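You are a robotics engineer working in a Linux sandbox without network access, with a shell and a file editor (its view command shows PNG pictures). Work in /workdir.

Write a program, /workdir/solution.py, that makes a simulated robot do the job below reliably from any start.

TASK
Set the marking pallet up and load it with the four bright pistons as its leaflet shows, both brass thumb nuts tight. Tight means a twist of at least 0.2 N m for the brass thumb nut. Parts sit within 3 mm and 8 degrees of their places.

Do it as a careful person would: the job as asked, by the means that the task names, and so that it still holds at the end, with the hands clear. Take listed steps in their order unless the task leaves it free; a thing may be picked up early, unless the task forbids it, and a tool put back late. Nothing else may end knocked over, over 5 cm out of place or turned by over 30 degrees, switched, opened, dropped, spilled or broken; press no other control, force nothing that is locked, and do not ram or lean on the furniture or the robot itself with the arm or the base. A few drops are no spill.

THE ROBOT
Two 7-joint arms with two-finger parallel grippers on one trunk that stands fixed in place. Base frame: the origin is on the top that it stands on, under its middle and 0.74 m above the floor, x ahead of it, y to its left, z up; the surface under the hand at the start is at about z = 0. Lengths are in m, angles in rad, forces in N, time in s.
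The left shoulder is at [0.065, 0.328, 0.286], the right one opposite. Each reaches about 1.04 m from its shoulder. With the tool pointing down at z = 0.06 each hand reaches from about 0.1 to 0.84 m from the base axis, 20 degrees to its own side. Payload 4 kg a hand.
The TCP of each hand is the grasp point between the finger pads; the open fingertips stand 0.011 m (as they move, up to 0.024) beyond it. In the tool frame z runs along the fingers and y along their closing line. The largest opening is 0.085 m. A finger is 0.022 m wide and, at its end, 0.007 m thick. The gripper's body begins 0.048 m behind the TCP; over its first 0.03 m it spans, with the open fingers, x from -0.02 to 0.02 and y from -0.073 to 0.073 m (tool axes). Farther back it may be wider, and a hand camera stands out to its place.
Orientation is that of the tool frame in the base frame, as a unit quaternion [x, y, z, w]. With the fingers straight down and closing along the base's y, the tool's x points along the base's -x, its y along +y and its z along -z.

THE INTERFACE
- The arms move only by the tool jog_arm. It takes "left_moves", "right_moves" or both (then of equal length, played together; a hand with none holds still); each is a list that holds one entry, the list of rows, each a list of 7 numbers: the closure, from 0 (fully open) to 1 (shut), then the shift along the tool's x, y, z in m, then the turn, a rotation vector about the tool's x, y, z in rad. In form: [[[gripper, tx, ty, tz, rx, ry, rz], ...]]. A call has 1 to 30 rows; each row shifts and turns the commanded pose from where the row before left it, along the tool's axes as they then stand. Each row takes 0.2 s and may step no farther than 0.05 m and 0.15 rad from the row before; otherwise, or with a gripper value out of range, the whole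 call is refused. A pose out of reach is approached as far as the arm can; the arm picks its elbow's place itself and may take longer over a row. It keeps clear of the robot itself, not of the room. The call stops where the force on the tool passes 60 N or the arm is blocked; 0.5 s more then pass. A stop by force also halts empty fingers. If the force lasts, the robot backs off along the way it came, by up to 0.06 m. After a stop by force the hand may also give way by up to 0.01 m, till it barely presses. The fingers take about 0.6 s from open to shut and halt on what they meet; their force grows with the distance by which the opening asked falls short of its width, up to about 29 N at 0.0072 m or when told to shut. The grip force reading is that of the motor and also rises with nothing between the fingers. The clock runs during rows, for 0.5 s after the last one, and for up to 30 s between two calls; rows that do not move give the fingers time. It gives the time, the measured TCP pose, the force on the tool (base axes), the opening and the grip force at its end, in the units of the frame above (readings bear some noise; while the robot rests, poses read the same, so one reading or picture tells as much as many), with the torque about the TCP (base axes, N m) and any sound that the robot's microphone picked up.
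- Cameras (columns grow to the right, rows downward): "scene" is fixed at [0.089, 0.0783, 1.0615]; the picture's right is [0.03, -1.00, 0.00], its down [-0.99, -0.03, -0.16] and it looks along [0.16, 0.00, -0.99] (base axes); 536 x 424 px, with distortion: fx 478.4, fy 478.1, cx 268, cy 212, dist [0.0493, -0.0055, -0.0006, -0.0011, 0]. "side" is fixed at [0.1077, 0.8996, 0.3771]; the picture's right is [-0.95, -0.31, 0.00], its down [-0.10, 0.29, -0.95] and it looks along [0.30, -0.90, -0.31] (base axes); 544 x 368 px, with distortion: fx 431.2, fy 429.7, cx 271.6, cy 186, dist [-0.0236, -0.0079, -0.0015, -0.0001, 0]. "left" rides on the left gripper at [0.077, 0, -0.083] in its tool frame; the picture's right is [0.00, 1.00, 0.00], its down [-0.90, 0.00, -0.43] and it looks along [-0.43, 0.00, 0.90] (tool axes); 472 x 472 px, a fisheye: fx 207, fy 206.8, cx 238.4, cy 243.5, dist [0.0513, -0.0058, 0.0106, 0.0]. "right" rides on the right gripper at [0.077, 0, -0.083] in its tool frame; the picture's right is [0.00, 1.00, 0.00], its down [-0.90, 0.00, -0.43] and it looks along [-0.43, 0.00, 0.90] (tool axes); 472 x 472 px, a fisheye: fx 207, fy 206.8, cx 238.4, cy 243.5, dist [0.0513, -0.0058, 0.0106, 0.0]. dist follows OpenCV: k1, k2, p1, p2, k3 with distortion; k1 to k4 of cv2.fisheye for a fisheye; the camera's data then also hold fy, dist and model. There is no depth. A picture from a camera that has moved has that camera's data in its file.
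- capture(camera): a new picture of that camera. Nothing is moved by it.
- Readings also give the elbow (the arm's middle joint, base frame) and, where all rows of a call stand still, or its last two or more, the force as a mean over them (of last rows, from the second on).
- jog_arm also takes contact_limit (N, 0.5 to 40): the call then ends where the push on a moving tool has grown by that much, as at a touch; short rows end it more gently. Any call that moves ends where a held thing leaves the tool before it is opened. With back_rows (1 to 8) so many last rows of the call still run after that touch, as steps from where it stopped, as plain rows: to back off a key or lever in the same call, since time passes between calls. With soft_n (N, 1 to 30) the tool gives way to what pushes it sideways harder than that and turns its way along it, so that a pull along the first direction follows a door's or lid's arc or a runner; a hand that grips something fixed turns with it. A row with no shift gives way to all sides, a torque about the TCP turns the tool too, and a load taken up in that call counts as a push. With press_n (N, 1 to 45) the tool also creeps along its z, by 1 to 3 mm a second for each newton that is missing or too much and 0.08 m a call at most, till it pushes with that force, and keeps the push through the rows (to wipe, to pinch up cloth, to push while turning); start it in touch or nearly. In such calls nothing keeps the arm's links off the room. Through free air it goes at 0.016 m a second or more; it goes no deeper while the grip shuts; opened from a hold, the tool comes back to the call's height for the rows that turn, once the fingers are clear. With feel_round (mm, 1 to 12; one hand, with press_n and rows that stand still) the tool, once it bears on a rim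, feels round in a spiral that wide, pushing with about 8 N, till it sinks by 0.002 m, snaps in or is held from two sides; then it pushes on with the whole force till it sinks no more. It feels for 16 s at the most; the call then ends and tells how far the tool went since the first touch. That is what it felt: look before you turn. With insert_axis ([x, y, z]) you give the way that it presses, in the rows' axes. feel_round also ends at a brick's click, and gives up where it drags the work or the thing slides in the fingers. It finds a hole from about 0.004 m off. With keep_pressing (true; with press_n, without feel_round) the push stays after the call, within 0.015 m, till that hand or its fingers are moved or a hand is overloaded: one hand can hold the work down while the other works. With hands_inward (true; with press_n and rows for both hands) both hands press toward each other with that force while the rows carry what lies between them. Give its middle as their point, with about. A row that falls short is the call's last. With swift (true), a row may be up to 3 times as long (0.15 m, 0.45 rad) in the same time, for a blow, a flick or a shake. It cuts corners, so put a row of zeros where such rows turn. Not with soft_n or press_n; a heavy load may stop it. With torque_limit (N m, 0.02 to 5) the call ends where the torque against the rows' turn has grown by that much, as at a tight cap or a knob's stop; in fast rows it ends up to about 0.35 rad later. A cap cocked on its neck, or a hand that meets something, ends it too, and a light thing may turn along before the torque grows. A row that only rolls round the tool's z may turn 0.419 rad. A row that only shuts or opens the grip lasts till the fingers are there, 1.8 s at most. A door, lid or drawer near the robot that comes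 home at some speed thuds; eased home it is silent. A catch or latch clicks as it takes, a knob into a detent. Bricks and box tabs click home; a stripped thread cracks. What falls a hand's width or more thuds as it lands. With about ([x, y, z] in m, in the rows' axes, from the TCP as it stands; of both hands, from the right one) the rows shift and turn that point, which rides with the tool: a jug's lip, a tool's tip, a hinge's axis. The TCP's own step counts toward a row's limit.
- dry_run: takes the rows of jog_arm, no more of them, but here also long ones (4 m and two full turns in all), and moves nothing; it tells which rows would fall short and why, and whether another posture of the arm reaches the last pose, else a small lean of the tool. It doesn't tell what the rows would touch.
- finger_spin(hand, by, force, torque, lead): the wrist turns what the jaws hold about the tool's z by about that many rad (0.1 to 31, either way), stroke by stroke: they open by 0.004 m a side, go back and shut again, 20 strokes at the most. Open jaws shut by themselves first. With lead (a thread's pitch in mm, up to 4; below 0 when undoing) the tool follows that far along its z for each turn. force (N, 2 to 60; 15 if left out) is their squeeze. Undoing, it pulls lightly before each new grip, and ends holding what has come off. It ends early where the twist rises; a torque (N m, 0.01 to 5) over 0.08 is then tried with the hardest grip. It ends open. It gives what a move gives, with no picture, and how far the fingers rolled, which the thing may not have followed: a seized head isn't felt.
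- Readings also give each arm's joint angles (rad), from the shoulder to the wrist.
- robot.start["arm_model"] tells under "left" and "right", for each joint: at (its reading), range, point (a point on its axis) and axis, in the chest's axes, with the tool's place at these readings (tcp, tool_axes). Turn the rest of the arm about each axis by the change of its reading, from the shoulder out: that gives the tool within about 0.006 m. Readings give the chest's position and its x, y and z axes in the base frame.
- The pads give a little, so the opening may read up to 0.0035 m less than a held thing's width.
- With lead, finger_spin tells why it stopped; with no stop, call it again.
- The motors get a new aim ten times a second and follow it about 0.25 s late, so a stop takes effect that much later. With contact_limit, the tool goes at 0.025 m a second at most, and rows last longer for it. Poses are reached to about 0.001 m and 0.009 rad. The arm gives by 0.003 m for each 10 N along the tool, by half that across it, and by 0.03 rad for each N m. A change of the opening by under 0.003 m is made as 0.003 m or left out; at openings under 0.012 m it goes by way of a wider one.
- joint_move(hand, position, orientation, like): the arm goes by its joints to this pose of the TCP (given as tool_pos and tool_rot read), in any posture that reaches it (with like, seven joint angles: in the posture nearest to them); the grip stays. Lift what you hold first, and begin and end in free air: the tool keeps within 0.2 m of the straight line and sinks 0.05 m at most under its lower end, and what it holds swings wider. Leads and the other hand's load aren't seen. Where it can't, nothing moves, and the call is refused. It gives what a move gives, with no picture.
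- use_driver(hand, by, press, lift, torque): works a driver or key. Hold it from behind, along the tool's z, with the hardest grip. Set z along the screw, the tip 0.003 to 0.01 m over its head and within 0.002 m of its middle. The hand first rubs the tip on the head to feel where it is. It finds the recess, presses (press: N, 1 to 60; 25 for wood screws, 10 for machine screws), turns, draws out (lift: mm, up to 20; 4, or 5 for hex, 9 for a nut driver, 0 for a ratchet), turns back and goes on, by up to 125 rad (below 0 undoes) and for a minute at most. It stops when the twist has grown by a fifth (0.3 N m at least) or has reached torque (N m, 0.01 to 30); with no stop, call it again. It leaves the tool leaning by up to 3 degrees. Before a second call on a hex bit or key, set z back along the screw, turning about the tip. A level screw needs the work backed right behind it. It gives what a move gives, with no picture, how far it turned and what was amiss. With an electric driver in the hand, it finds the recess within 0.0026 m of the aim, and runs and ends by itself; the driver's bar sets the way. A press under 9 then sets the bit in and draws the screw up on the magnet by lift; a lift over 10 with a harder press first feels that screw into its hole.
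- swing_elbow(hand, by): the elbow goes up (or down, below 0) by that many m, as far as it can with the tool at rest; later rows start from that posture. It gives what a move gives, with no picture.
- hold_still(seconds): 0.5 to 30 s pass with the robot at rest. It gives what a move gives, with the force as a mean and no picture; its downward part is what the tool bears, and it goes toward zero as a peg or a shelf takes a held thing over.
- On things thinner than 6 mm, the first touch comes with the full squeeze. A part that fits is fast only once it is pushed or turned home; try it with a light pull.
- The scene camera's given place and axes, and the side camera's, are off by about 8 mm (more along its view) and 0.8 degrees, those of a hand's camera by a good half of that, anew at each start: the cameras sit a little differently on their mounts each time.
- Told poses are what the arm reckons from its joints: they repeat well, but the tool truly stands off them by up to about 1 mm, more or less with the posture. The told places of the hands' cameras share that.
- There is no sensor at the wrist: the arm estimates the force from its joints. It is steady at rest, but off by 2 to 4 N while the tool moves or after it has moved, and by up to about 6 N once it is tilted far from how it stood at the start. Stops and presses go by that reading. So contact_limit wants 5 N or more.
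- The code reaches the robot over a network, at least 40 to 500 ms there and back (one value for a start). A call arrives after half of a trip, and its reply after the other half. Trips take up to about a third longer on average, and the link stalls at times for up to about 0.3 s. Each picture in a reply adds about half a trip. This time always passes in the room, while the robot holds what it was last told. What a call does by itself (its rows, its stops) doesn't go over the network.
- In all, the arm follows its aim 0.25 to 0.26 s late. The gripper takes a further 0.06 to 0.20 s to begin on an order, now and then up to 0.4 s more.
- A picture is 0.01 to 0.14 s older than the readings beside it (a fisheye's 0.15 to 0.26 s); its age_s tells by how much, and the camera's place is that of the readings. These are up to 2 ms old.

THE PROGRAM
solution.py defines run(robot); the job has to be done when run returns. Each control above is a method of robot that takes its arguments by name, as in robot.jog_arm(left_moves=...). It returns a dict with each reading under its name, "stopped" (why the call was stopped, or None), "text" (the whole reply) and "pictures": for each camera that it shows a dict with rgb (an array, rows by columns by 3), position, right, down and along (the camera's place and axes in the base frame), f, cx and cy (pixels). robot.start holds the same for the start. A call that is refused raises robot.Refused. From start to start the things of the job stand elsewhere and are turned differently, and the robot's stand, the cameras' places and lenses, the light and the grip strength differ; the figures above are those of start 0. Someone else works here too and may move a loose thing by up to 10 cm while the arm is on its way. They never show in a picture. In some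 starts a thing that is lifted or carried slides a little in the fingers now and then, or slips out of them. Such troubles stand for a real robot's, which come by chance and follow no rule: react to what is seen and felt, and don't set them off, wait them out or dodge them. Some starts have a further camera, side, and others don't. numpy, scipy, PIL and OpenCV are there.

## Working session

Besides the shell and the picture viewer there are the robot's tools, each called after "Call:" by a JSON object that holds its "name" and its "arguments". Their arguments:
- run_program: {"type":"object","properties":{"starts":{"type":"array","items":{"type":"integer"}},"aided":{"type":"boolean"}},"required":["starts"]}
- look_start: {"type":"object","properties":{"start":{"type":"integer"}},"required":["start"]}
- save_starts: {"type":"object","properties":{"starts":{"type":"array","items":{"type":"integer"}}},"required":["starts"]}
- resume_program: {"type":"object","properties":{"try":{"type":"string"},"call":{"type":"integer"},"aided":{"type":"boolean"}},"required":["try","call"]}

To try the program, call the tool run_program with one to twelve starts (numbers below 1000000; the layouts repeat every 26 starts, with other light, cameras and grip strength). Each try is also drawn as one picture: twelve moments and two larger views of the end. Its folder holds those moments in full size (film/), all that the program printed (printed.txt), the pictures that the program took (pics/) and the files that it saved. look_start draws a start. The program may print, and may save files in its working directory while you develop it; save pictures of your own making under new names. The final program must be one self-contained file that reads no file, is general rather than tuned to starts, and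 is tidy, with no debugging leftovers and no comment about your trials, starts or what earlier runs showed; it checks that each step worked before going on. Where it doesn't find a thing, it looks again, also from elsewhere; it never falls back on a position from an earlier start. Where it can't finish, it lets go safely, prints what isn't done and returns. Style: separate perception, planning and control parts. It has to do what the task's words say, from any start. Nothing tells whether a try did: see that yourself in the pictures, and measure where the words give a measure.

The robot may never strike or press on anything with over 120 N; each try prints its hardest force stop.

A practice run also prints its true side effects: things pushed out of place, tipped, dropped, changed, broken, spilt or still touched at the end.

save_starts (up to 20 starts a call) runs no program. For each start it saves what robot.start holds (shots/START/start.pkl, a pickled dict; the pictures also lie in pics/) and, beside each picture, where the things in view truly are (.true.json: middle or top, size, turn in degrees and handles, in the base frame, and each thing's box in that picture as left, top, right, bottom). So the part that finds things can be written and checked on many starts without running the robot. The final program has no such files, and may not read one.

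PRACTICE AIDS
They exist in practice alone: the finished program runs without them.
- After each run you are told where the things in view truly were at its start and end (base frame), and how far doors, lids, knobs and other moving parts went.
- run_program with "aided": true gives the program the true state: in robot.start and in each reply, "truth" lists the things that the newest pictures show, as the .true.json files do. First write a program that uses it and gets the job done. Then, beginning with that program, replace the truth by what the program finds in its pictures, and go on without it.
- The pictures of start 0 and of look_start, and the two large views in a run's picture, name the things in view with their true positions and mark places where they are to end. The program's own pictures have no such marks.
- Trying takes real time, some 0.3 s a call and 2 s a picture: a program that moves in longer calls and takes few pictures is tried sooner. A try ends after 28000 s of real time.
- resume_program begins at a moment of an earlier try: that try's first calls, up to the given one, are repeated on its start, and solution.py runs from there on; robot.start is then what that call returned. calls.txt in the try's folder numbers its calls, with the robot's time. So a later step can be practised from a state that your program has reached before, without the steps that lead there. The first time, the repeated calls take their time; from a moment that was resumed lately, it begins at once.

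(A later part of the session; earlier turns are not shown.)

```bash
cd /workdir && cat src/40_camera.py src/45_fit.py src/47_calibrate.py src/55_detect.py src/56_ground.py
```

```text
# ======================================================================================
# Perception: cameras and colours
# ======================================================================================


BRIGHT = ("red", "blue", "yellow", "green")
LAYERS = BRIGHT + ("grey", "shade", "slate", "dark", "wood", "paper")
EDGE_NOISE, KEPT = 0.5, 10


def ramp(value, low, high):
    return np.clip((value - low) / (high - low), 0, 1)


@functools.lru_cache(maxsize=None)
def image_circle(shape, centre):
    rows, columns = np.indices(shape)
    return (np.hypot(columns - centre[0], rows - centre[1]) <= min(shape) / 2 + 3).astype(np.float32)


class View:
    """One picture with its camera's place and lens; what is worked out from it is kept only for a while."""

    def __init__(self, picture, blockers):
        self.blockers, self.trust = blockers, 0.2
        self.bytes = np.array(picture["rgb"], np.uint8)
        left, _, right = np.linalg.svd(
            np.array([picture["right"], picture["down"], picture["along"]], float).T)
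        self.told = pose(picture["position"], left @ right)
        self.frame = self.told
        self.focal = np.array([picture["f"], picture.get("fy", picture["f"])], float)
        self.centre = np.array([picture["cx"], picture["cy"]], float)
        self.dist = np.zeros(5)
        self.dist[:len(picture.get("dist", []))] = picture.get("dist", [])
        self.fisheye = picture.get("model") == "fisheye"
        shape = self.bytes.shape[:2]
        self.valid = image_circle(shape, tuple(self.centre)) if self.fisheye else np.ones(shape, np.float32)

    @property
    def eye(self):
        return self.frame[:3, 3]

    def lens(self, local):
        """Pixels of points that are given in the camera's axes."""
        x, y, z = np.moveaxis(local, -1, 0)
        k = self.dist
        if self.fisheye:
            radius = np.hypot(x, y) + 1e-12
            angle = np.arctan2(radius, z)
            t = angle * angle
            scale = angle * (1 + t * (k[0] + t * (k[1] + t * (k[2] + t * k[3])))) / radius
            a, b = x * scale, y * scale
        else:
            z = np.maximum(z, 1e-3)
            x, y = np.clip(x / z, -1.5, 1.5), np.clip(y / z, -1.5, 1.5)
            t = x * x + y * y
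            scale = 1 + t * (k[0] + t * (k[1] + t * k[4]))
            a = x * scale + 2 * k[2] * x * y + k[3] * (t + 2 * x * x)
            b = y * scale + k[2] * (t + 2 * y * y) + 2 * k[3] * x * y
        return np.stack([a, b], axis=-1) * self.focal + self.centre

    def project(self, points):
        return self.lens((np.asarray(points, float) - self.eye) @ self.frame[:3, :3])

    def rays(self, pixels):
        seen = (np.asarray(pixels, float) - self.centre) / self.focal
        guess = seen.copy()
        for _ in range(12):
            if self.fisheye:
                angle = norm(guess)[..., None]
                local = np.concatenate([unit(guess) * np.sin(angle), np.cos(angle)], axis=-1)
            else:
                local = unit(np.concatenate([guess, np.ones_like(guess[..., :1])], axis=-1))
            guess = guess + 0.7 * (seen - (self.lens(local) - self.centre) / self.focal)
        return local @ self.frame[:3, :3].T

    def on_level(self, pixels, height):
        """Where the rays of these pixels meet a level plane."""
        rays = self.rays(pixels)
        return self.eye + rays * ((height - self.eye[2]) / np.minimum(rays[..., 2:], -1e-3))

    def pixel_size(self, point):
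        return norm(np.asarray(point) - self.eye) / self.focal[0]

    @staticmethod
    def sample(image, pixels, method=cv2.INTER_LINEAR):
        pixels = np.asarray(pixels, np.float32)
        flat = pixels.reshape(-1, 2)
        width = min(len(flat), 4096)
        if not width:
            return np.zeros(pixels.shape[:-1] + image.shape[2:], image.dtype)
        padded = np.resize(flat, (-(-len(flat) // width), width, 2))
        values = cv2.remap(image, padded, None, method, borderMode=cv2.BORDER_CONSTANT)
        values = values.reshape((-1,) + image.shape[2:])[:len(flat)]
        return values.reshape(pixels.shape[:-1] + image.shape[2:])

    def sees(self, points):
        return self.sample(self.valid, self.project(points)) > 0.99

    def covered_by(self, solid):
        """Which pixels show a solid, with a small rim."""
        rows, columns = np.mgrid[1.5:self.valid.shape[0]:4, 1.5:self.valid.shape[1]:4]
        hit = solid.entry(self.eye, self.eye + self.rays(np.stack([columns, rows], axis=-1))) < 2
        hit = cv2.resize(hit.astype(np.float32), self.valid.shape[::-1])
        return (cv2.dilate(hit, np.ones((5, 5))) > 0.1).astype(np.float32)

    @functools.lru_cache(maxsize=KEPT)
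    def unblocked(self):
        """Which pixels show the room and not the robot."""
        return self.valid * (1 - self.covered_by(self.blockers.grown(3 * MM)))

    def layer(self, name):
        return self.layers()[name]

    @functools.lru_cache(maxsize=KEPT)
    def layers(self):
        """How much each pixel looks like each colour; shade and slate only count as differences."""
        rgb = self.bytes.astype(np.float32)
        red, green, blue = np.moveaxis(np.log(cv2.GaussianBlur(rgb, (0, 0), 0.6) + 4), -1, 0)
        warm, gold, light = red - green, green - blue, np.maximum(np.maximum(red, green), blue)
        grey = ramp(np.abs(warm + gold), 0.34, 0.16) * ramp(np.abs(warm), 0.22, 0.1)
        wood = ramp(warm, 0.06, 0.11) * ramp(warm, 0.4, 0.3) * ramp(gold, 0.08, 0.14) * ramp(gold, 0.5, 0.4)
        lit = (wood > 0.9) & (self.valid > 0)
        light -= np.percentile(light[lit], 75) if lit.any() else light.mean()
        return {
            "rgb": rgb,
            "red": ramp(warm, 0.35, 0.75) * ramp(gold - warm, 0.1, -0.1),
            "blue": ramp(-warm - gold, 0.3, 0.7) * ramp(gold, -0.05, -0.2),
            "yellow": ramp(gold, 0.45, 0.85) * ramp(gold - warm, 0.1, 0.3) * ramp(warm, -0.2, -0.05),
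            "green": ramp(np.minimum(-warm, gold), 0.12, 0.32),
            "grey": grey * ramp(light, -0.75, -0.45),
            "shade": -1.2 * light,
            "slate": 0.6 * grey - light,
            "dark": grey * ramp(light, -0.2, -0.5),
            "wood": wood * ramp(light, -0.75, -0.5),
            "paper": ramp(warm, 0.13, 0.08) * ramp(np.abs(gold), 0.3, 0.22) * ramp(light, -0.1, 0.15),
        }
CREASE, ANY_EDGE = -2, -1


@dataclass
class Edges:
    """Edges of a model as found in one picture."""

    points: np.ndarray
    slopes: np.ndarray
    offsets: np.ndarray
    found: np.ndarray
    weights: np.ndarray

    def jacobian(self, anchor):
        """Pixels that each edge moves per shift along and turn about the anchor's axes."""
        lever = np.cross(self.points - anchor[:3, 3], self.slopes)
        return np.hstack([self.slopes @ anchor[:3, :3], lever @ anchor[:3, :3]])

    def hits(self):
        return self.found * np.exp(-0.5 * (self.offsets / 0.9) ** 2)

    def support(self):
        return np.sum(self.hits() * self.weights) / (self.weights.sum() + 1)


def visible_edges(view, model, frame, blockers):
    """The model's edge points in sight, their normals, and which colour layer falls across each."""
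    eye = apply(inverse(frame), view.eye)
    points, tangents = (np.concatenate(p) for p in zip(model.creases, model.solid.flanks(eye, model.spacing)))
    normals = unit(np.cross(tangents, points - eye))
    probe = 1.5 * normals * (norm(points - eye) / view.focal[0])[:, None]
    layers = np.full(len(points), CREASE)
    for colour, solid in model.paints[::-1]:
        if colour:
            on_it = np.abs(solid.distance(points)) < 0.05 * MM
            behind, ahead = (np.isfinite(solid.entry(eye, points + s * probe)) for s in (-1, 1))
            outline = on_it & (behind != ahead)
            normals[outline & ahead] *= -1
            layers[outline] = LAYERS.index(colour)
    for mark in model.marks:
        facing = unit(eye - mark.points) @ mark.normal > 0.3
        outward = np.cross(mark.tangents, mark.normal)[facing] * mark.sign
        across = unit(np.cross(mark.tangents, mark.points - eye))[facing]
        across *= np.sign(np.sum(across * outward, axis=1))[:, None]
        points, normals = np.vstack([points, mark.points[facing]]), np.vstack([normals, across])
        layers = np.append(layers, np.full(len(across), LAYERS.index(mark.layer) if mark.layer else ANY_EDGE))
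    free = model.solid.grown(-0.02 * MM).entry(eye, points) > 1
    points, normals, layers = apply(frame, points[free]), normals[free] @ frame[:3, :3].T, layers[free]
    size = view.pixel_size(points)[:, None]
    free = view.sees(points)
    for side in (-1.5, 1.5):
        free &= blockers.entry(view.eye, points + side * size * normals) > 1
    return points[free], normals[free], layers[free]


def find_edges(view, model, frame, blockers, reach):
    """Searches across each of the model's edges, as far as reach pixels, for the real one.

    An edge with the wrong colour behind it counts less but still counts, for gloss and shade hide colours.
    """
    points, normals, layers = visible_edges(view, model, frame, blockers)
    if not len(points):
        return Edges(points, normals, *np.zeros((3, 0)))
    pixels = view.project(points)
    along = unit(view.project(points + 1e-5 * np.cross(normals, unit(points - view.eye))) - pixels)
    across = along[:, ::-1] * [1, -1]
    scale = np.sum((view.project(points + 1e-5 * normals) - pixels) * across, axis=1) / 1e-5
    across *= np.sign(scale)[:, None]
    steps = np.arange(-math.ceil(reach * 3) - 4, math.ceil(reach * 3) + 5) / 3
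    track = pixels[:, None] + steps[:, None] * across[:, None]
    colour = sum(view.sample(view.layer("rgb"), track + s * along[:, None], cv2.INTER_CUBIC) for s in (-0.7, 0.7))
    contrast = norm(colour[:, 5:-1] - colour[:, 1:-5]) / 2
    gate = np.full(contrast.shape, 1.0)
    for index in set(layers[layers >= 0]):
        level = view.sample(view.layer(LAYERS[index]), track[layers == index])
        gate[layers == index] = np.clip((level[:, :-6] - level[:, 6:]) / 0.25, 0.3, 1)
    steps = steps[3:-3]
    left, peak, right = contrast[:, :-2], contrast[:, 1:-1], contrast[:, 2:]
    strength = np.where((peak >= left) & (peak > right), peak * gate[:, 1:-1], 0)
    best = np.argmax(np.sqrt(strength) * np.exp(-0.5 * (steps[1:-1] / reach) ** 2), axis=1)
    left, peak, right, strength, gate = (v[np.arange(len(best)), best]
                                         for v in (left, peak, right, strength, gate[:, 1:-1]))
    offsets = steps[best + 1] + np.clip((left - right) / (left - 2 * peak + right - 1e-6), -1, 1) / 6
    dimness = np.clip(200 / (colour.mean(axis=(1, 2)) + 1), 1, 1.8)
    found = ramp(strength * dimness, 5, 17) * (0.65 + 0.35 * gate)
    return Edges(points, normals * np.abs(scale)[:, None], offsets, found, np.where(layers == CREASE, 0.35, 1))


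def robust_step(jacobian, offsets, weights, spread, pull, scale):
    """The step that best explains the offsets, against a prior that pulls it back to -pull."""
    step = np.zeros(len(spread))
    for width in (2 * scale, scale, scale, scale):
        share = weights / (1 + ((offsets - jacobian @ step) / width) ** 2) ** 2 / EDGE_NOISE ** 2
        information = (jacobian.T * share) @ jacobian + np.diag(spread ** -2.0)
        step = np.linalg.solve(information, jacobian.T @ (share * offsets) - pull / spread ** 2)
    return step


def twist(step):
    return pose(step[:3], rotation(step[3:]))


@dataclass
class Fit:
    """A pose found from edges; for each picture, the share that agree and how many were in sight."""

    frame: np.ndarray
    supports: list
    counts: list

    @property
    def support(self):
        return np.dot(self.supports, self.counts) / (sum(self.counts) + 1e-9)


def fit_edges(model, frame, sights, spread, reaches=(3, 2, 1.5, 1.5), axes=None):
    """Moves a model till its edges lie on those of some pictures, given with what blocks them.

    spread is the prior's standard deviation (mm and degrees) along and about the given axes; each
    round searches as many pixels as its reach, and with no round the pose is only judged.
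    """
    spread = np.concatenate([np.array(spread[:3]) * MM, np.radians(spread[3:])]) + 1e-7
    anchor = pose(apply(frame, model.middle), np.eye(3) if axes is None else axes)
    total = np.zeros(6)
    edges = [] if reaches else [find_edges(view, model, frame, blockers, 1.5) for view, blockers in sights]
    for reach in reaches:
        edges = [find_edges(view, model, frame, blockers, reach) for view, blockers in sights]
        weights = np.concatenate([e.found * e.weights for e in edges])
        step = robust_step(np.vstack([e.jacobian(anchor) for e in edges]),
                           np.concatenate([e.offsets for e in edges]), weights, spread, total, reach / 2)
        frame = anchor @ twist(step) @ inverse(anchor) @ frame
        for e in edges:
            e.offsets -= e.jacobian(anchor) @ step
        anchor[:3, 3] = apply(frame, model.middle)
        total += step
    return Fit(frame, [e.support() for e in edges], [e.weights.sum() for e in edges])
def calibrate(sights, pallet):
    """Finds how a hand's camera truly sits on its mount, and the pallet's pose with it."""
    spread = np.array([0.03, 0.03, 0.02 * MM, 0.001, 0.001, 0.1] + [0.005] * 3 + [0.015] * 3)
    mount, total = np.eye(4), np.zeros(12)
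    for reach in (14, 10, 7, 4, 3, 2, 1.5, 1.5):
        edges = [find_edges(view, PALLET, pallet, blockers, reach) for view, blockers in sights]
        rows = [np.hstack([e.jacobian(pallet), -e.jacobian(view.frame)])
                for e, (view, _) in zip(edges, sights)]
        step = robust_step(np.vstack(rows), np.concatenate([e.offsets for e in edges]),
                           np.concatenate([e.found * e.weights for e in edges]), spread, total, reach / 2)
        pallet, mount, total = pallet @ twist(step[:6]), mount @ twist(step[6:]), total + step
        for view, _ in sights:
            view.frame = view.told @ mount
    return mount, Fit(pallet, [e.support() for e in edges], [e.weights.sum() for e in edges])
# ======================================================================================
# Perception: the loose parts
# ======================================================================================

SEATED, STEADY, LEANING = (0.6, 0.6, 0.4, 0.3, 0.3, 3), (6, 6, 0.6, 0.7, 0.7, 10), (6, 6, 6, 9, 9, 9)
DOUBTFUL, LIKELY, FAIR, SURE, CERTAIN = 0.35, 0.5, 0.56, 0.65, 0.8
STAMP, SLACK, FALLEN = 30, 7, 0.7


@dataclass(eq=False)
class Part:
    """A part as last seen.

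    since is the first picture that can show it lying like this, grain the size of a pixel on it,
    edges how many of them were in sight, and bore how plainly a piston's pin bore was seen.
    """

    kind: Kind
    frame: np.ndarray
    spread: tuple
    score: float = 0.0
    since: int = 0
    grain: float = 1.0
    goal: np.ndarray = None
    edges: float = 0.0
    bore: float = 0.0

    @property
    def middle(self):
        return apply(self.frame, self.kind.model.middle)

    @property
    def fallen(self):
        return tilt_of(self.frame) > FALLEN

    @property
    def trusted(self):
        """A fallen part has so many ways to match that it counts only when seen from near."""
        return (self.goal is not None or self.score > SURE and self.grain < 1.2 * MM
                or self.score > CERTAIN and not self.fallen)

    @property
    def solid(self):
        return self.kind.model.solid.moved(self.frame)


def resting_turns(kind, tilts):
    """The ways in which a kind can lie at the given tilts, as far as its outline tells them apart."""
    yaws = np.radians(np.arange(0, 360, 15))
    rolls = [0.0] if kind.is_round else np.radians(np.arange(0, 360 / kind.symmetry, 45))
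    turns = []
    for tilt in tilts:
        if tilt % 180:
            turns += [turn(Z, yaws) @ turn(X, math.radians(tilt)) @ turn(Z, roll) for roll in rolls]
        else:
            own = yaws[:1] if kind.is_round else yaws[:len(yaws) // kind.symmetry]
            turns.append(turn(Z, own) @ turn(X, math.radians(tilt)))
    return np.concatenate(turns)


def resting_poses(kind, tilts, view, ray, level):
    """Poses in which a kind rests on the given level with its coloured middle on a ray."""
    turns = resting_turns(kind, tilts)
    heights = level - (turns[:, 2] @ kind.model.hull.T).min(axis=1)
    in_hole = (turns[:, 2, 2] > 0.999) & (heights > level + MM) & (level > 0)
    turns = np.concatenate([turns, turns[in_hole]])
    heights = np.concatenate([heights, np.full(in_hole.sum(), level)])
    middles = turns @ kind.model.middle
    points = view.eye + ray * ((heights + middles[:, 2] - view.eye[2]) / ray[2])[:, None]
    return pose(points - middles, turns)


def match_outlines(view, model, frames, blockers, lookalikes):
    """Slides the outline of each pose over the model's colour; gives scores and shifted poses."""
    middles = apply(frames, [model.middle])[:, 0]
    along, reach = unit(middles[0] - view.eye), np.median(norm(middles - view.eye))
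    across = swing(-Z, along)[:, :2].T
    cell = model.blob_radius / (STAMP / 2 - 3.5)
    steps = (np.arange(STAMP + 2 * SLACK) - (STAMP - 1) / 2 - SLACK) * cell
    cells = view.eye + reach * along + steps[:, None, None] * across[1] + steps[:, None] * across[0]
    known = view.sees(cells) & (blockers.entry(view.eye, cells) > 1)
    known &= np.isinf(lookalikes.entry(view.eye, cells))
    member = view.sample(view.layer(model.colour), view.project(cells)) * known
    rays = apply(frames, model.blob.hull().reshape(-1, 3)) - view.eye
    corners = (rays @ across.T) * (reach / cell / (rays @ along))[..., None] + (STAMP - 1) / 2
    stamps = np.zeros((len(frames), 2, STAMP, STAMP), np.uint8)
    for (inside, band), pieces in zip(stamps, np.round(corners * 16).astype(np.int32).reshape(len(frames), -1, 32, 2)):
        for points in pieces:
            middle = points.mean(axis=0)
            points = points - 7 * unit(points - middle)
            cv2.fillConvexPoly(inside, cv2.convexHull(points.astype(np.int32)), 1, cv2.LINE_8, 4)
        band[:] = cv2.dilate(inside, np.ones((5, 5), np.uint8)) - inside
    stamps = stamps.reshape(-1, STAMP * STAMP).astype(np.float32)
    windows = np.lib.stride_tricks.sliding_window_view(np.float32([member, known]), (STAMP, STAMP), (1, 2))
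    coloured, seen = np.moveaxis((stamps @ windows.reshape(-1, STAMP * STAMP).T).reshape(len(stamps), 2, -1), 1, 0)
    share = coloured / np.maximum(seen, 0.75 * stamps.sum(axis=1)[:, None] + 1)
    scores = share[0::2] - share[1::2]
    rows, columns = np.divmod(scores.argmax(axis=1), 2 * SLACK + 1)
    rays = along * reach + cell * np.stack([columns - SLACK, rows - SLACK], axis=-1) @ across
    found = view.eye + rays * ((middles[:, 2] - view.eye[2]) / rays[:, 2])[:, None]
    return scores.max(axis=1), shifted(frames, found - middles)


def best_outlines(kind, scores, frames, count):
    """The best matching poses that differ from each other."""
    chosen = []
    for i in np.argsort(-scores)[:60]:
        if len(chosen) == count or scores[i] < max(0.35, scores.max() - 0.2):
            break
        turns = [kind.mismatch(frames[i], other, kind.is_round)[1] for _, other in chosen]
        heights = [abs(frames[i, 2, 3] - other[2, 3]) for _, other in chosen]
        if all(angle > 0.35 or height > 8 * MM for angle, height in zip(turns, heights)):
            chosen.append((scores[i], frames[i]))
    return chosen


def crown_share(kind, frame, view, blockers):
    """How much of a piston's crown, round its bowl, is evenly light."""
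    points = apply(frame, circle(0.38 * kind.width, kind.model.middle, Z, 4 * MM)[0])
    clear = view.sees(points) & (blockers.entry(view.eye, points) > 1)
    return (view.sample(view.layer("grey"), view.project(points[clear])).sum() + 1) / (clear.sum() + 1)


def bore_angle(kind, frame, sights):
    """The turn about a piston's axis that lays its pin bore on the darkest spot of its side."""
    mark = kind.model.marks[-1]
    centre = mark.points.mean(axis=0)
    rim = (mark.points - centre)[np.abs(mark.points - centre)[:, 2] < 4 * MM]
    inside, beside = centre + np.vstack([0.6 * rim, 0.25 * rim]), centre + rim * [1.45, 1, 1]
    angles = np.radians(np.arange(0, 360, 2.0))
    turned_frames = frame @ pose(matrix=turn(Z, angles))
    evidence = np.zeros(len(angles))
    for view, blockers in sights:
        points = [apply(turned_frames, p) for p in (inside, beside)]
        dark, light = (view.sample(view.layer("shade"), view.project(p)).mean(axis=1) for p in points)
        middles = points[0].mean(axis=1)
        facing = np.sum(unit(view.eye - middles) * turned_frames[:, :3, 1], axis=1)
        clear = (view.sees(points[1]) & (blockers.entry(view.eye, points[1]) > 1)).all(axis=1)
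        size = np.clip(facing * 5 * MM / view.pixel_size(middles) - 0.5, 0, 3)
        evidence += clear * size * (np.minimum(dark - light, 1.2) - 0.25)
    evidence = ndimage.gaussian_filter1d(evidence.reshape(2, -1).sum(axis=0), 1.5, mode="wrap")
    return wrap(angles[np.argmax(evidence)], np.pi), evidence.max()


def label_contrast(frame, view):
    """How much lighter the key's visible face is at its top, where the lettering is, than at its foot."""
    side = math.copysign(3, (view.eye - frame[:3, 3]) @ frame[:3, 1])
    halves = [np.stack(np.meshgrid(np.arange(-8, 9), side, np.arange(low, low + 13)), axis=-1) for low in (4, 23)]
    foot, top = (view.sample(view.layer("shade"), view.project(apply(frame, h * MM))).mean() for h in halves)
    return foot - top
class Ground:
    """Where the bench has been seen bare, and where something unknown stands on it."""

    PITCH, LEVELS = 0.01, np.array([0.004, 0.025, 0.05, 0.08])

    def __init__(self):
        x, y = np.arange(-0.04, 0.75, self.PITCH), np.arange(-0.6, 1.15, self.PITCH)
        self.cells = np.stack(np.meshgrid(x, y, self.LEVELS, indexing="ij"), axis=-1)
        self.spots = self.cells[:, :, 0] * [1, 1, 0]
        self.bare = np.zeros(self.cells.shape[:3], bool)
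        self.filled = np.zeros(self.cells.shape[:3], int)
        self.searched = np.zeros(self.cells.shape[:2], bool)

    def note(self, view, known):
        """Wood frees all that lies before it; anything else that isn't known may fill it."""
        explained = view.covered_by(known.grown(4 * MM))
        wood = cv2.blur(view.layer("wood"), (3, 3))
        pixels = view.project(self.cells)
        usable = (view.sample(view.unblocked(), pixels) > 0.99) & (view.pixel_size(self.cells) < 2.6 * MM)
        usable &= unit(view.eye - self.cells)[..., 2] > 0.35
        self.bare |= usable & (view.sample(wood, pixels) > 0.5)
        self.filled += usable & (view.sample(np.maximum(wood, explained), pixels) < 0.2)
        inner = cv2.erode(view.unblocked(), np.ones((41, 41)), borderValue=0)
        near = usable[..., 1] & (view.pixel_size(self.spots) < 1.9 * MM) & (view.sample(inner, pixels[..., 1, :]) > 0.99)
        near[near] = known.entry(view.eye, self.cells[..., 1, :][near]) > 0.9
        self.searched |= near

    def clutter(self, bench_end, known):
        """Upright blocks round the things that were seen but are none of the known ones."""
        solid = (self.filled > 0) & ~self.bare
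        foot = solid[..., 0] & (self.spots[..., 1] < bench_end - 0.03) & (self.spots[..., 0] > 0.02)
        foot[foot] = known.distance(self.cells[..., 0, :][foot]) > 0.02
        foot = ndimage.binary_opening(foot, np.ones((2, 2)))
        heights = np.append(0, self.LEVELS + 0.02)[np.cumprod(solid, axis=-1).sum(axis=-1)] * foot
        blocks = []
        for i, j in np.unique(np.argwhere(foot) // 4, axis=0) * 4:
            tile = np.s_[i:i + 4, j:j + 4]
            points = self.spots[tile][foot[tile]]
            low, high = points.min(axis=0) - self.PITCH / 2, points.max(axis=0) + self.PITCH / 2
            high[2] = np.percentile(heights[tile][foot[tile]], 75)
            blocks.append(piece((low + high) / 2, (high - low) / 2))
        return joined(blocks)

    def bare_spots(self):
        return self.spots[ndimage.binary_erosion(self.bare[..., 0], iterations=3)]

    def next_search(self, wanted, near):
        """The middle of the best patch that is wanted and not yet searched; it then counts as searched."""
        unseen = ndimage.gaussian_filter((wanted & ~self.searched).astype(float), 0.06 / self.PITCH)
        if unseen.max() < 0.05:
            return None
        worth = unseen * np.exp(-norm(self.spots - near) / 0.15) * (unseen >= 0.05)
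        spot = self.spots[np.unravel_index(np.argmax(worth), worth.shape)]
        self.searched |= norm(self.spots - spot) < 0.08
        return spot
```

View /workdir/start0/pics/000_scene.png

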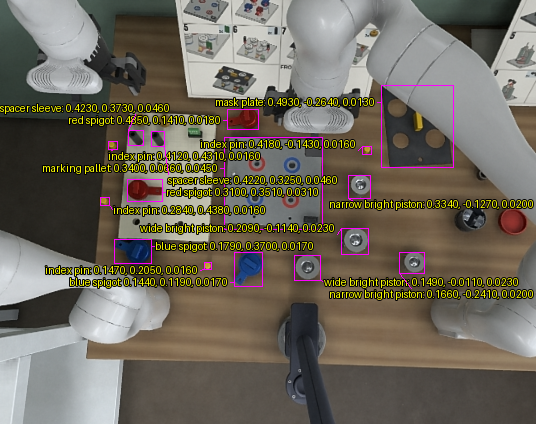

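```bash
cd /workdir && cat dev/drop.py dev/hooks.py dev/views.py dev/brief.sh dev/log.sh; ls dev runs | head -120
```

```text
# ---------------- dev test: opens the fingers now and then after a lift, to practise picking up fallen parts ----------------
QUOTA = {BLUE_SPIGOT: 1, RED_SPIGOT: 1, PIN: 2, WIDE_PISTON: 1, NARROW_PISTON: 1, KEY: 1, SLEEVE: 1, MASK: 1, NUT: 2}
_take = Handler.take
def take(h, part):
    if 'rng' not in DEV: DEV['rng'] = np.random.default_rng(int(abs(h.scene.pallet[0, 3]) * 1e7) + DEV.get('seed', 0))
    rng, kind, fresh = DEV['rng'], part.kind, not part.fallen and DEV.get('just') is not part.kind
    targets = _take(h, part)
    DEV['just'] = None
    if QUOTA[kind] and fresh:
        QUOTA[kind] -= 1; DEV['just'] = kind
        arm = h.scout.arm
        way = unit((h.scene.pallet - arm.tool)[:3, 3] * [1, 1, 0]) * rng.uniform(0, 0.05) + rng.normal(0, 0.004, 3) - rng.uniform(0, 0.03) * Z
        arm.jog(shifted(arm.aim, way) @ pose(matrix=rotation(rng.normal(0, 0.06, 3))), contact_limit=12)
        print('== DROP', kind.name, show(arm.tool @ arm.hold))
        arm.set_opening(arm.opening + 0.006); arm.set_opening(0)
        DEV['refund'] = 1
        h.scout.check_load(arm)
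    return targets
Handler.take = take
GIVEN_UP = []
_open = Scene.open_goals
Scene.open_goals = lambda sc, kind: [] if kind in GIVEN_UP else _open(sc, kind)
def work(j):
    tries = {kind: 8 + 2 * len(kind.goals) for kind in STEPS}
    while kind := j.scene.next_kind():
        if not tries[kind]:
            print('== GIVE UP', kind.name); GIVEN_UP.append(kind)
            if kind in SPIGOTS or kind in (SLEEVE, MASK): return
            continue
        tries[kind] -= 1
        try:
            j.advance(kind)
            if not j.scene.open_goals(kind): j.scout.inspect()
        except Trouble as trouble:
            print(trouble); j.free_hands()
        tries[kind] += DEV.pop('refund', 0)
Job.work = work


# ---------------- dev hooks ----------------
import pickle, time, sys, os, traceback
np.set_printoptions(precision=3, suppress=True, linewidth=220)
def show(F): return '(%.1f %.1f %.1f) yaw %.1f tilt %.1f' % (*(F[:3, 3] * 1000), np.degrees(yaw_of(F)), np.degrees(tilt_of(F)))
def rel(A, B):
    D = inverse(A) @ B
    return 'd %s r %s' % ((D[:3, 3] * 1000).round(1), np.degrees(rotvec(D[:3, :3])).round(1))
DEV = dict(n=0, job=None)
class Recorder:
    def __init__(s, robot):
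        s._r, s.Refused, s.start = robot, robot.Refused, robot.start
        s.f = type(robot).__name__ != 'Fake'
        s.dump('start', {}, robot.start)
    def dump(s, name, kw, r):
        if not s.f: return
        if isinstance(r, dict):
            r = dict(r); r['pictures'] = {c: {**p, 'rgb': int(np.asarray(p['rgb']).sum())} for c, p in r.get('pictures', {}).items()}
        with open('log_%02d.pkl' % (DEV['n'] // 150), 'ab') as f: pickle.dump((name, kw, r), f)
    def __getattr__(s, name):
        def call(**kw):
            DEV['n'] += 1
            try: r = getattr(s._r, name)(**kw)
            except s.Refused as e:
                s.dump(name, kw, str(e)); print('  #%d REFUSED' % DEV['n'], name, e); raise
            s.dump(name, kw, r)
            if name == 'capture': print('  #%d capture' % DEV['n']); return r
            side = kw.get('hand') or ('left' if 'left_moves' in kw else 'right')
            extra = ' | '.join(l.replace('the force on the tool changed by as much as was asked; the commanded pose now lies on the row\'s line, as far along as the tool got', 'TOUCH').replace(' (left hand)', '').replace('the left tool went since the first touch', 'went') for l in r['text'].split('\n') if not l.startswith(('time', 'left_', 'right_', 'chest', 'right joints', 'left joints')))
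            opts = {k: v for k, v in kw.items() if k not in ('hand', 'position', 'orientation', 'like', 'left_moves', 'right_moves', 'insert_axis')}
            p = np.array(r[side + '_tool_pos']) * 1000
            aim = [a for a in DEV['job'].scout.rig.arms if a.side == side][0].aim
            err = (p - aim[:3, 3] * 1000).round(1) if name == 'jog_arm' else ''
            print('  #%d %s %s %s %s e%s F%s op %.1f t %.0f %s' % (DEV['n'], side[0], name[:5], opts or '', p.round(1), err, np.array(r[side + '_ft_force']), r[side + '_opening'] * 1000, r['time'], extra))
            return r
        return call
def trace(cls, name, after=None, before=None):
    f = getattr(cls, name)
    def g(*a, **k):
        if before: before(*a, **k)
        t = time.process_time(); r = f(*a, **k)
        if after: after(r, time.process_time() - t, *a, **k)
        return r
    setattr(cls, name, g)
def ptxt(p): return '%s %s sc %.2f gr %.2f %s' % (p.kind.name, show(p.frame), p.score, p.grain * 1000, 'S' if p.spread is STEADY else 'L') + (' bore %.1f' % p.bore if p.kind in PISTONS else '')
def before_update(sc, view, focus=None, enough=0): DEV['parts'] = list(sc.parts); DEV['old'] = None if focus is None else focus.frame
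def after_update(r, t, sc, view, focus=None, enough=0):
    for p in sc.parts:
        if p not in DEV['parts']: print('     + ' + ptxt(p))
    for p in DEV['parts']:
        if p not in sc.parts: print('     - ' + ptxt(p))
    if focus is not None: print('     focus', ptxt(focus), rel(DEV['old'], focus.frame))
    if t > 3: print('     update %.1f s' % t)
trace(Scene, 'update', after_update, before_update)
_held = Scene.find_held
Scene.find_held = lambda sc, *a: _held(*a)
trace(Scene, 'find_held', lambda r, t, sc, v, k, tool, hold: print('     held sup %.2f n %d' % (r.support, r.counts[0]), 'shift', ((apply(r.frame, k.model.middle) - apply(hold, k.model.middle)) * 1000).round(1), 'rot', np.degrees(rotvec(r.frame[:3, :3] @ hold[:3, :3].T)).round(1)))
trace(Scene, 'fit_loaded_pallet', lambda r, t, sc, v, F, reaches: reaches and print('     pallet sup %.2f n %d' % (r.support, r.counts[0]), rel(sc.pallet, r.frame)))
trace(Handler, 'felt_twist', lambda r, t, *a: print('== TWIST %.3f' % r))
trace(Scout, 'inspect', None, lambda s: print('== INSPECT'))
trace(Scene, 'find_seated', lambda r, t, sc, v, k, F, *a: print('     seated', ptxt(r), 'vs release', rel(F, r.frame), 'vs goal', min((rel(sc.pallet @ g, k.twin(r.frame, sc.pallet @ g)) for g in k.goals if norm((sc.pallet @ g - r.frame)[:2, 3]) < .02), default='')))
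trace(Scene, 'follow_tab', lambda r, t, sc, v, g: print('     tab hole off by', (sc.tab_offset(g) * 1000).round(1)))
trace(Planner, 'spinning', lambda r, t, *a: print('== SPIN', None if r is None else 'lean %.0f cost %.1f' % (180 - np.degrees(tilt_of(r.tool)), r.cost)))
trace(Handler, 'choose', lambda r, t, j, p: print('== PICK', ptxt(p), r[0].side, 'cost %.1f pitch %.0f' % (r[1].cost, 180 - np.degrees(tilt_of(r[1].hold))), 'goal' if r[1].target.goal is not None else 'STAGE', '%.1fs' % t))
trace(Planner, 'placing', lambda r, t, *a: print('== PUT', None if r is None else '%s cost %.1f' % (show(r.tool @ r.hold), r.cost)))
trace(Scout, 'calibrate', lambda r, t, j, a: print('== mount', show(a.mount), 'pallet', show(j.scene.pallet)))
trace(Scout, 'survey', lambda r, t, j: print('== SURVEY\n' + '\n'.join('     ' + ptxt(p) for p in sorted(j.scene.parts, key=lambda p: p.kind.name))))
def save_state(j, kind):
    j = j.scout
    if not j.rig.robot.f: return
    sc = j.scene
    st = dict(n=DEV['n'], start={k: v for k, v in DEV['start'].items() if k != 'pictures'}, arm=j.arm.side, ground={k: getattr(sc.ground, k).astype(bool) for k in ('bare', 'filled', 'searched')}, clutter=vars(sc.clutter),
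              scene={k: getattr(sc, k) for k in ('pallet', 'kit', 'leaflets', 'bench_end', 'changed')},
              arms={a.side: dict(mount=a.mount, rest=a.rest, closure=a.closure, aim=a.aim) for a in j.rig.arms},
              parts=[(STEPS.index(p.kind), p.frame, p.spread is STEADY, p.score, p.grain, [i for i, g in enumerate(p.kind.goals) if g is p.goal], p.bore) for p in sc.parts], upset=[STEPS.index(k) for k in sc.upset])
    pickle.dump(st, open('state_%03d.pkl' % DEV['n'], 'wb')); print('== STATE', DEV['n'], kind.name)
trace(Job, 'advance', None, save_state)
_run, _init = run, Job.__init__
def init(j, robot):
    _init(j, robot); DEV['job'] = j
Job.__init__ = init
def load_state(j):
    st, sc = DEV['state'], j.scene
    vars(sc).update(st['scene']); vars(sc.ground).update(st['ground']); sc.ground.filled = sc.ground.filled.astype(int); sc.clutter = Solid(**st['clutter'])
    for a in j.rig.arms:
        vars(a).update(st['arms'][a.side])
        if a.side == st['arm']: j.arm = a
    sc.upset |= {STEPS[k] for k in st.get('upset', [])}
    for k, F, steady, score, grain, g, *bore in st['parts']:
        sc.parts.append(Part(STEPS[k], F, STEADY if steady else LEANING, score, 0, grain, STEPS[k].goals[g[0]] if g else None, 0, 0))
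def run(robot):
    DEV['start'] = robot.start
    if RESUME:
        st = DEV['state'] = pickle.load(open(RESUME, 'rb')); DEV['n'] = st['n']
        robot.start.setdefault('arm_model', st['start']['arm_model']); robot.start.setdefault('pictures', {})
        Scout.survey = load_state
    t = time.time()
    try: _run(Recorder(robot))
    except Exception: print('CRASH'); traceback.print_exc(file=sys.stdout)
    print('real %.0f s cpu %.0f s calls %d' % (time.time() - t, time.process_time(), DEV['n']))
"""views_of(run) -> {call: View} with the calibrated mounts and robot blockers, without replaying"""
exec(open('/workdir/dev/replay.py').read())
import re
def views_of(run,src=True):
    d='/workdir/runs/'+run; log=load_log(d)
    if 'View' not in globals(): load_code(d,src)
    sts=sorted(glob.glob(d+'/state_*.pkl')); st=pickle.load(open(sts[-1],'rb'))
    off=int(re.search(r'#(\d+)',open(d+'/printed.txt').read()).group(1))-1
    class R: start={**st['start'],**log[0][2]}
    rig=Rig(R); out={}
    for n,(name,kw,r) in enumerate(log):
        if isinstance(r,str) or n==0: continue
        if name!='capture':
            for a in rig.arms: a.read(r)
            continue
        (cam,p),=decode(r)['pictures'].items()
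        if cam not in st['arms'] or st['arms'][cam]['mount'] is None: continue
        v=rig.view(p); v.frame=v.told@st['arms'][cam]['mount']; v.trust=1; a=[a for a in rig.arms if a.side==cam][0]; v.tool=a.tool; v.opening=a.opening; out[n+off]=v
    return out
def scene_at(run,n):
    f=[f for f in sorted(glob.glob('/workdir/runs/%s/state_*.pkl'%run)) if int(f[-7:-4])<=n][-1]; st=pickle.load(open(f,'rb')); sc=Scene()
    vars(sc).update(st['scene']); sc.clutter=Solid(**st['clutter'])
    for k,F,steady,score,grain,g,*_ in st['parts']: sc.parts.append(Part(STEPS[k],F,STEADY if steady else LEANING,score,0,grain,STEPS[k].goals[g[0]] if g else None))
    return sc
#!/bin/bash
# very brief log: picks, drops, troubles
grep -v "^  #\|^     \|== PUT\|== STATE\|== INSPECT\|^  File\|^    \|== SPIN\|== mount\|== SURVEY" runs/$1/printed.txt | sed 's/== //; s/ yaw / y/; s/ tilt / t/; s/ sc / s/; s/ gr [0-9.]*//' | cut -c1-${2:-130} | uniq -c | sed 's/^ *1 //'
#!/bin/bash
# brief log of a run
grep -v "^  #\|held sup\|pallet sup\|== STATE\|focus\|seated\|update " runs/$1/printed.txt | cut -c1-${2:-150}
dev:
arm0.py
base.py
brief.sh
collect.py
drop.py
e1.py
e2.py
e3.py
e4.py
e5.py
hooks.py
kin.py
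lib.py
log.sh
mot.py
pic.py
plan.py
refusals.py
replay.py
resurvey.py
stats.py
sub.py
view.py
views.py

runs:
003_start19
004_start0
005_start0
006_start0
007_start10
008_start10
009_start17
010_start17
011_start17
012_start17
013_start17
014_start17
015_start17
016_start17
017_start17
018_start17
019_start17
020_start10
020_start4
020_start6
021_start13
021_start14
021_start18
021_start19
021_start2
021_start20
021_start25
021_start4
021_start5
021_start6
021_start8
021_start9
022_start13
022_start19
022_start4
022_start6
023_start18
023_start2
023_start25
023_start5
023_start9
024_start9
025_start0
025_start1
025_start3
025_start7
```

```bash
cd /workdir && for s in 0 3; do echo "=== $s"; grep -n "REFUSED" runs/025_start$s/printed.txt | cut -c1-220 | awk 'NR<=6'; grep -c REFUSED runs/025_start$s/printed.txt; done; n=$(grep -n REFUSED runs/025_start0/printed.txt | tail -400 | head -1 | cut -d: -f1); sed -n "$((n-6)),$((n+6))p" runs/025_start0/printed.txt | cut -c1-220; dev/brief.sh 025_start0 | head -50
```

```text
=== 0
612:  #386 REFUSED joint_move it found no way there; nothing moved
614:  #388 REFUSED joint_move it found no way there; nothing moved
615:  #389 REFUSED joint_move it found no way there; nothing moved
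617:  #391 REFUSED joint_move it found no way there; nothing moved
1277:  #818 REFUSED joint_move it found no way there; nothing moved
1278:  #819 REFUSED joint_move it found no way there; nothing moved
1961
=== 3
962:  #594 REFUSED joint_move it found no way there; nothing moved
963:  #595 REFUSED joint_move it found no way there; nothing moved
965:  #597 REFUSED joint_move it found no way there; nothing moved
967:  #599 REFUSED joint_move it found no way there; nothing moved
968:  #600 REFUSED joint_move it found no way there; nothing moved
970:  #602 REFUSED joint_move it found no way there; nothing moved
1945
  #3362 REFUSED joint_move it found no way there; nothing moved
  #3363 REFUSED joint_move it found no way there; nothing moved
  #3364 r jog_a {'contact_limit': 12} [-107.8  -86.1  268.4] e[ -2.4  -6.  -17.6] F[-0.5  0.9  1.7] op 85.3 t 4259 
  #3365 REFUSED joint_move it found no way there; nothing moved
  #3366 REFUSED joint_move it found no way there; nothing moved
  #3367 r jog_a {'contact_limit': 12} [-107.8  -86.1  268.4] e[ -2.4  -6.  -17.6] F[-0.4  0.9  1.7] op 85.3 t 4260 
  #3368 REFUSED joint_move it found no way there; nothing moved
  #3369 REFUSED joint_move it found no way there; nothing moved
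  #3370 r jog_a {'contact_limit': 12} [-107.8  -86.1  268.4] e[ -2.4  -6.  -17.6] F[-0.3  0.9  1.7] op 85.3 t 4262 
  #3371 REFUSED joint_move it found no way there; nothing moved
  #3372 REFUSED joint_move it found no way there; nothing moved
  #3373 r jog_a {'contact_limit': 12} [-107.8  -86.1  268.4] e[ -2.4  -6.  -17.6] F[-0.4  0.9  1.7] op 85.3 t 4263 
  #3374 REFUSED joint_move it found no way there; nothing moved
PICK blue spigot (174.3 359.2 10.4) y161.1 t1.5 s0.91 L left cost 4.3 pitch 30 goal 3.2s
DROP blue spigot (181.8 339.3 109.0) y158.0 t10.0
the blue spigot slipped out of the fingers
PICK blue spigot (152.6 112.8 10.0) y-122.6 t0.0 s0.87 S left cost 1.1 pitch 8 goal 0.5s
PICK blue spigot (176.6 337.7 12.0) y156.6 t26.2 s0.84 L right cost 5.1 pitch 30 goal 13.6s
PICK red spigot (309.5 365.0 20.0) y-1.0 t0.0 s0.92 S right cost 2.8 pitch 15 goal 3.0s
DROP red spigot (318.5 361.8 30.2) y0.2 t1.6
PICK red spigot (486.4 126.2 10.8) y-174.0 t12.4 s0.89 L right cost 0.6 pitch 0 goal 0.1s
PICK index pin (417.7 -142.7 16.0) y-0.0 t0.0 s1.06 S right cost 0.6 pitch 0 goal 1.4s
DROP index pin (400.9 -111.9 120.4) y-1.4 t3.1
the index pin slipped out of the fingers
PICK index pin (147.9 205.0 16.0) y0.3 t0.0 s1.05 S right cost 0.7 pitch 0 goal 1.2s
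PICK index pin (413.0 -113.2 6.9) y86.6 t90.0 s0.99 S right cost 6.8 pitch 60 goal 1.4s
PICK index pin (283.8 439.0 20.0) y-1.1 t0.0 s0.96 S right cost 1.7 pitch 22 goal 2.8s
DROP index pin (289.1 414.6 124.8) y3.1 t5.6
the index pin slipped out of the fingers
PICK index pin (410.6 431.0 16.0) y-2.3 t0.0 s0.97 S right cost 2.7 pitch 22 goal 2.6s
PICK index pin (239.5 441.2 7.8) y-119.3 t70.0 s0.79 S left cost 11.2 pitch 90 STAGE 29.9s
the index pin is not where it was seen
PICK index pin (240.6 440.6 6.8) y-118.8 t90.0 s0.88 S left cost 15.6 pitch 120 STAGE 13.1s
PICK index pin (550.3 341.0 7.6) y-179.0 t92.5 s0.82 L left cost 6.7 pitch 30 goal 1.0s
PICK wide piston (208.1 -114.1 -0.0) y10.3 t0.0 s1.07 S bore 1.8 left cost 0.3 pitch 0 goal 0.6s
DROP wide piston (219.7 -116.8 96.7) y3.1 t2.2
the wide piston slipped out of the fingers
PICK wide piston (431.2 -243.0 30.0) y104.1 t90.7 s0.98 L bore -0.0 left cost 6.6 pitch 60 goal 2.8s
the wide piston is not where it was seen
PICK wide piston (147.9 -10.3 -0.0) y-8.0 t0.0 s0.98 S bore 0.6 left cost 0.7 pitch 0 goal 0.5s
PICK wide piston (476.0 -231.7 29.8) y-96.1 t90.0 s0.84 L bore 13.2 left cost 4.8 pitch 50 goal 4.9s
the wide piston is not where it was seen
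found no wide piston
PICK wide piston (475.9 -231.6 25.7) y-75.9 t90.0 s0.80 S bore 0.0 left cost 4.9 pitch 50 goal 4.4s
the wide piston is not where it was seen
      2 found no way to bring the wide piston to its place
PICK wide piston (349.5 -615.5 52.1) y148.1 t159.1 s0.73 L bore 0.0 right cost 16.2 pitch 150 STAGE 31.8s
the wide piston is not where it was seen
      4 found no way to bring the wide piston to its place
GIVE UP wide piston
PICK narrow piston (332.5 -125.6 -0.0) y-68.6 t0.0 s1.10 S bore 4.2 right cost 0.3 pitch 0 goal 0.6s
DROP narrow piston (335.7 -101.5 102.9) y-68.9 t3.0
the narrow piston slipped out of the fingers
PICK narrow piston (165.2 -240.9 0.0) y-57.5 t0.0 s0.92 S bore 4.3 right cost 1.7 pitch 22 goal 1.1s
PICK narrow piston (436.6 -237.0 22.7) y157.2 t91.5 s0.88 L bore 0.0 right cost 7.7 pitch 60 goal 1.1s
the narrow piston is not where it was seen
PICK narrow piston (438.3 -244.9 34.0) y119.3 t93.4 s0.68 L bore 12.9 right cost 8.2 pitch 90 STAGE 46.5s
the narrow piston is not where it was seen
PICK narrow piston (326.6 -59.8 21.7) y-67.8 t90.0 s0.96 S bore 1.5 right cost 5.2 pitch 50 goal 5.2s
the narrow piston is not where it was seen
CRASH
Traceback (most recent call last):
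Refused: it found no way there; nothing moved
```

```bash
cd /workdir && grep -n "== PICK wide piston\|== DROP wide\|== PICK narrow\|== DROP narrow" runs/025_start0/printed.txt | cut -c1-110; n=$(grep -n "== DROP wide" runs/025_start0/printed.txt | cut -d: -f1); sed -n "$n,$((n+42))p" runs/025_start0/printed.txt | grep -v "joint " | cut -c1-170
```

```text
519:== PICK wide piston (208.1 -114.1 -0.0) yaw 10.3 tilt 0.0 sc 1.07 gr 1.42 S bore 1.8 left cost 0.3 pitch 0
531:== DROP wide piston (219.7 -116.8 96.7) yaw 3.1 tilt 2.2
697:== PICK wide piston (431.2 -243.0 30.0) yaw 104.1 tilt 90.7 sc 0.98 gr 0.92 L bore -0.0 left cost 6.6 pitc
833:== PICK wide piston (147.9 -10.3 -0.0) yaw -8.0 tilt 0.0 sc 0.98 gr 1.32 S bore 0.6 left cost 0.7 pitch 0 
882:== PICK wide piston (476.0 -231.7 29.8) yaw -96.1 tilt 90.0 sc 0.84 gr 0.87 L bore 13.2 left cost 4.8 pitc
1054:== PICK wide piston (475.9 -231.6 25.7) yaw -75.9 tilt 90.0 sc 0.80 gr 0.86 S bore 0.0 left cost 4.9 pitc
1110:== PICK wide piston (349.5 -615.5 52.1) yaw 148.1 tilt 159.1 sc 0.73 gr 1.11 L bore 0.0 right cost 16.2 p
1204:== PICK narrow piston (332.5 -125.6 -0.0) yaw -68.6 tilt 0.0 sc 1.10 gr 0.89 S bore 4.2 right cost 0.3 pi
1216:== DROP narrow piston (335.7 -101.5 102.9) yaw -68.9 tilt 3.0
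1304:== PICK narrow piston (165.2 -240.9 0.0) yaw -57.5 tilt 0.0 sc 0.92 gr 0.60 S bore 4.3 right cost 1.7 pit
1338:== PICK narrow piston (436.6 -237.0 22.7) yaw 157.2 tilt 91.5 sc 0.88 gr 0.85 L bore 0.0 right cost 7.7 p
1351:== PICK narrow piston (438.3 -244.9 34.0) yaw 119.3 tilt 93.4 sc 0.68 gr 0.99 L bore 12.9 right cost 8.2 
1507:== PICK narrow piston (326.6 -59.8 21.7) yaw -67.8 tilt 90.0 sc 0.96 gr 0.85 S bore 1.5 right cost 5.2 pi
== DROP wide piston (219.7 -116.8 96.7) yaw 3.1 tilt 2.2
  #331 l jog_a  [ 218.  -117.6  145. ] e[-0.1 -0.4 -1.1] F[ 0.  -2.7  2.7] op 58.5 t 816 heard: thud
  #332 l jog_a  [ 218.  -117.5  144.8] e[-0.1 -0.3 -1.3] F[ 0.  -2.7  2.7] op 0.0 t 817 
the wide piston slipped out of the fingers
== STATE 332 wide piston
  #334 l jog_a  [256.8 -51.1 136.5] e[ 0.3 -0.3 -0.5] F[ 0.4 -2.   2.7] op 85.3 t 822 
  #335 capture
     + wide piston (432.7 -240.9 30.2) yaw 99.6 tilt 95.6 sc 0.78 gr 1.72 L bore 0.0
  #337 l jog_a  [ 439.7 -166.8  112.7] e[0.3 0.1 0. ] F[-0.1 -0.8  3.1] op 85.3 t 828 
  #338 capture
     - wide piston (432.7 -240.9 30.2) yaw 99.6 tilt 95.6 sc 0.78 gr 1.72 L bore 0.0
     focus wide piston (432.7 -240.9 30.2) yaw 99.6 tilt 95.6 sc 0.78 gr 1.72 L bore 0.0 d [0. 0. 0.] r [0. 0. 0.]
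  #340 l jog_a  [ 137.6 -179.9  186.6] e[ 0.6  0.1 -0.4] F[ 1.  -0.4  2.2] op 85.3 t 837 
  #341 capture
  #343 l jog_a  [296.9  51.3 186.9] e[ 0.2 -0.2 -0.1] F[ 0.3 -0.4  1.1] op 85.3 t 844 
  #344 capture
  #346 l jog_a  [ 200.2 -235.7  186.8] e[ 0.3 -0.1 -0.2] F[-0.1 -1.5  1.6] op 85.3 t 853 
  #347 capture
     + wide piston (432.0 -243.1 29.1) yaw 105.3 tilt 90.6 sc 0.89 gr 1.97 L bore -0.4
     + wide piston (-35.8 -53.7 25.7) yaw -91.4 tilt 90.0 sc 0.60 gr 2.00 S bore 0.2
     + spacer sleeve (276.3 -376.0 -0.0) yaw 2.9 tilt 0.0 sc 0.53 gr 1.34 S
     update 3.8 s
  #350 l jog_a  [  21.3 -139.7   90. ] e[-0.2 -0.1  0.2] F[ 1.5 -0.9  2.4] op 85.3 t 865 
  #351 capture
     + wide piston (-40.7 -427.1 25.7) yaw -46.5 tilt 90.0 sc 0.55 gr 1.72 S bore 0.2
     - wide piston (-35.8 -53.7 25.7) yaw -91.4 tilt 90.0 sc 0.60 gr 2.00 S bore 0.2
     focus wide piston (-35.8 -53.7 25.7) yaw -91.4 tilt 90.0 sc 0.60 gr 2.00 S bore 0.2 d [0. 0. 0.] r [0. 0. 0.]
  #353 l jog_a  [146.8 -58.9 187. ] e[ 0.1 -0.4  0. ] F[ 0.6 -1.3  0.6] op 85.3 t 870 
  #354 capture
  #356 l jog_a  [383.2  39.7 186.9] e[ 0.2 -0.3 -0.1] F[-0.1 -2.5  1.3] op 85.3 t 881 
  #357 capture
     + wide piston (549.2 -196.0 25.7) yaw 64.3 tilt 90.0 sc 0.51 gr 1.64 S bore 0.2
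  #359 l jog_a  [119.2  98.1 161.1] e[ 0.6 -0.1  0.4] F[ 0.4 -1.2  2. ] op 85.3 t 895 
```

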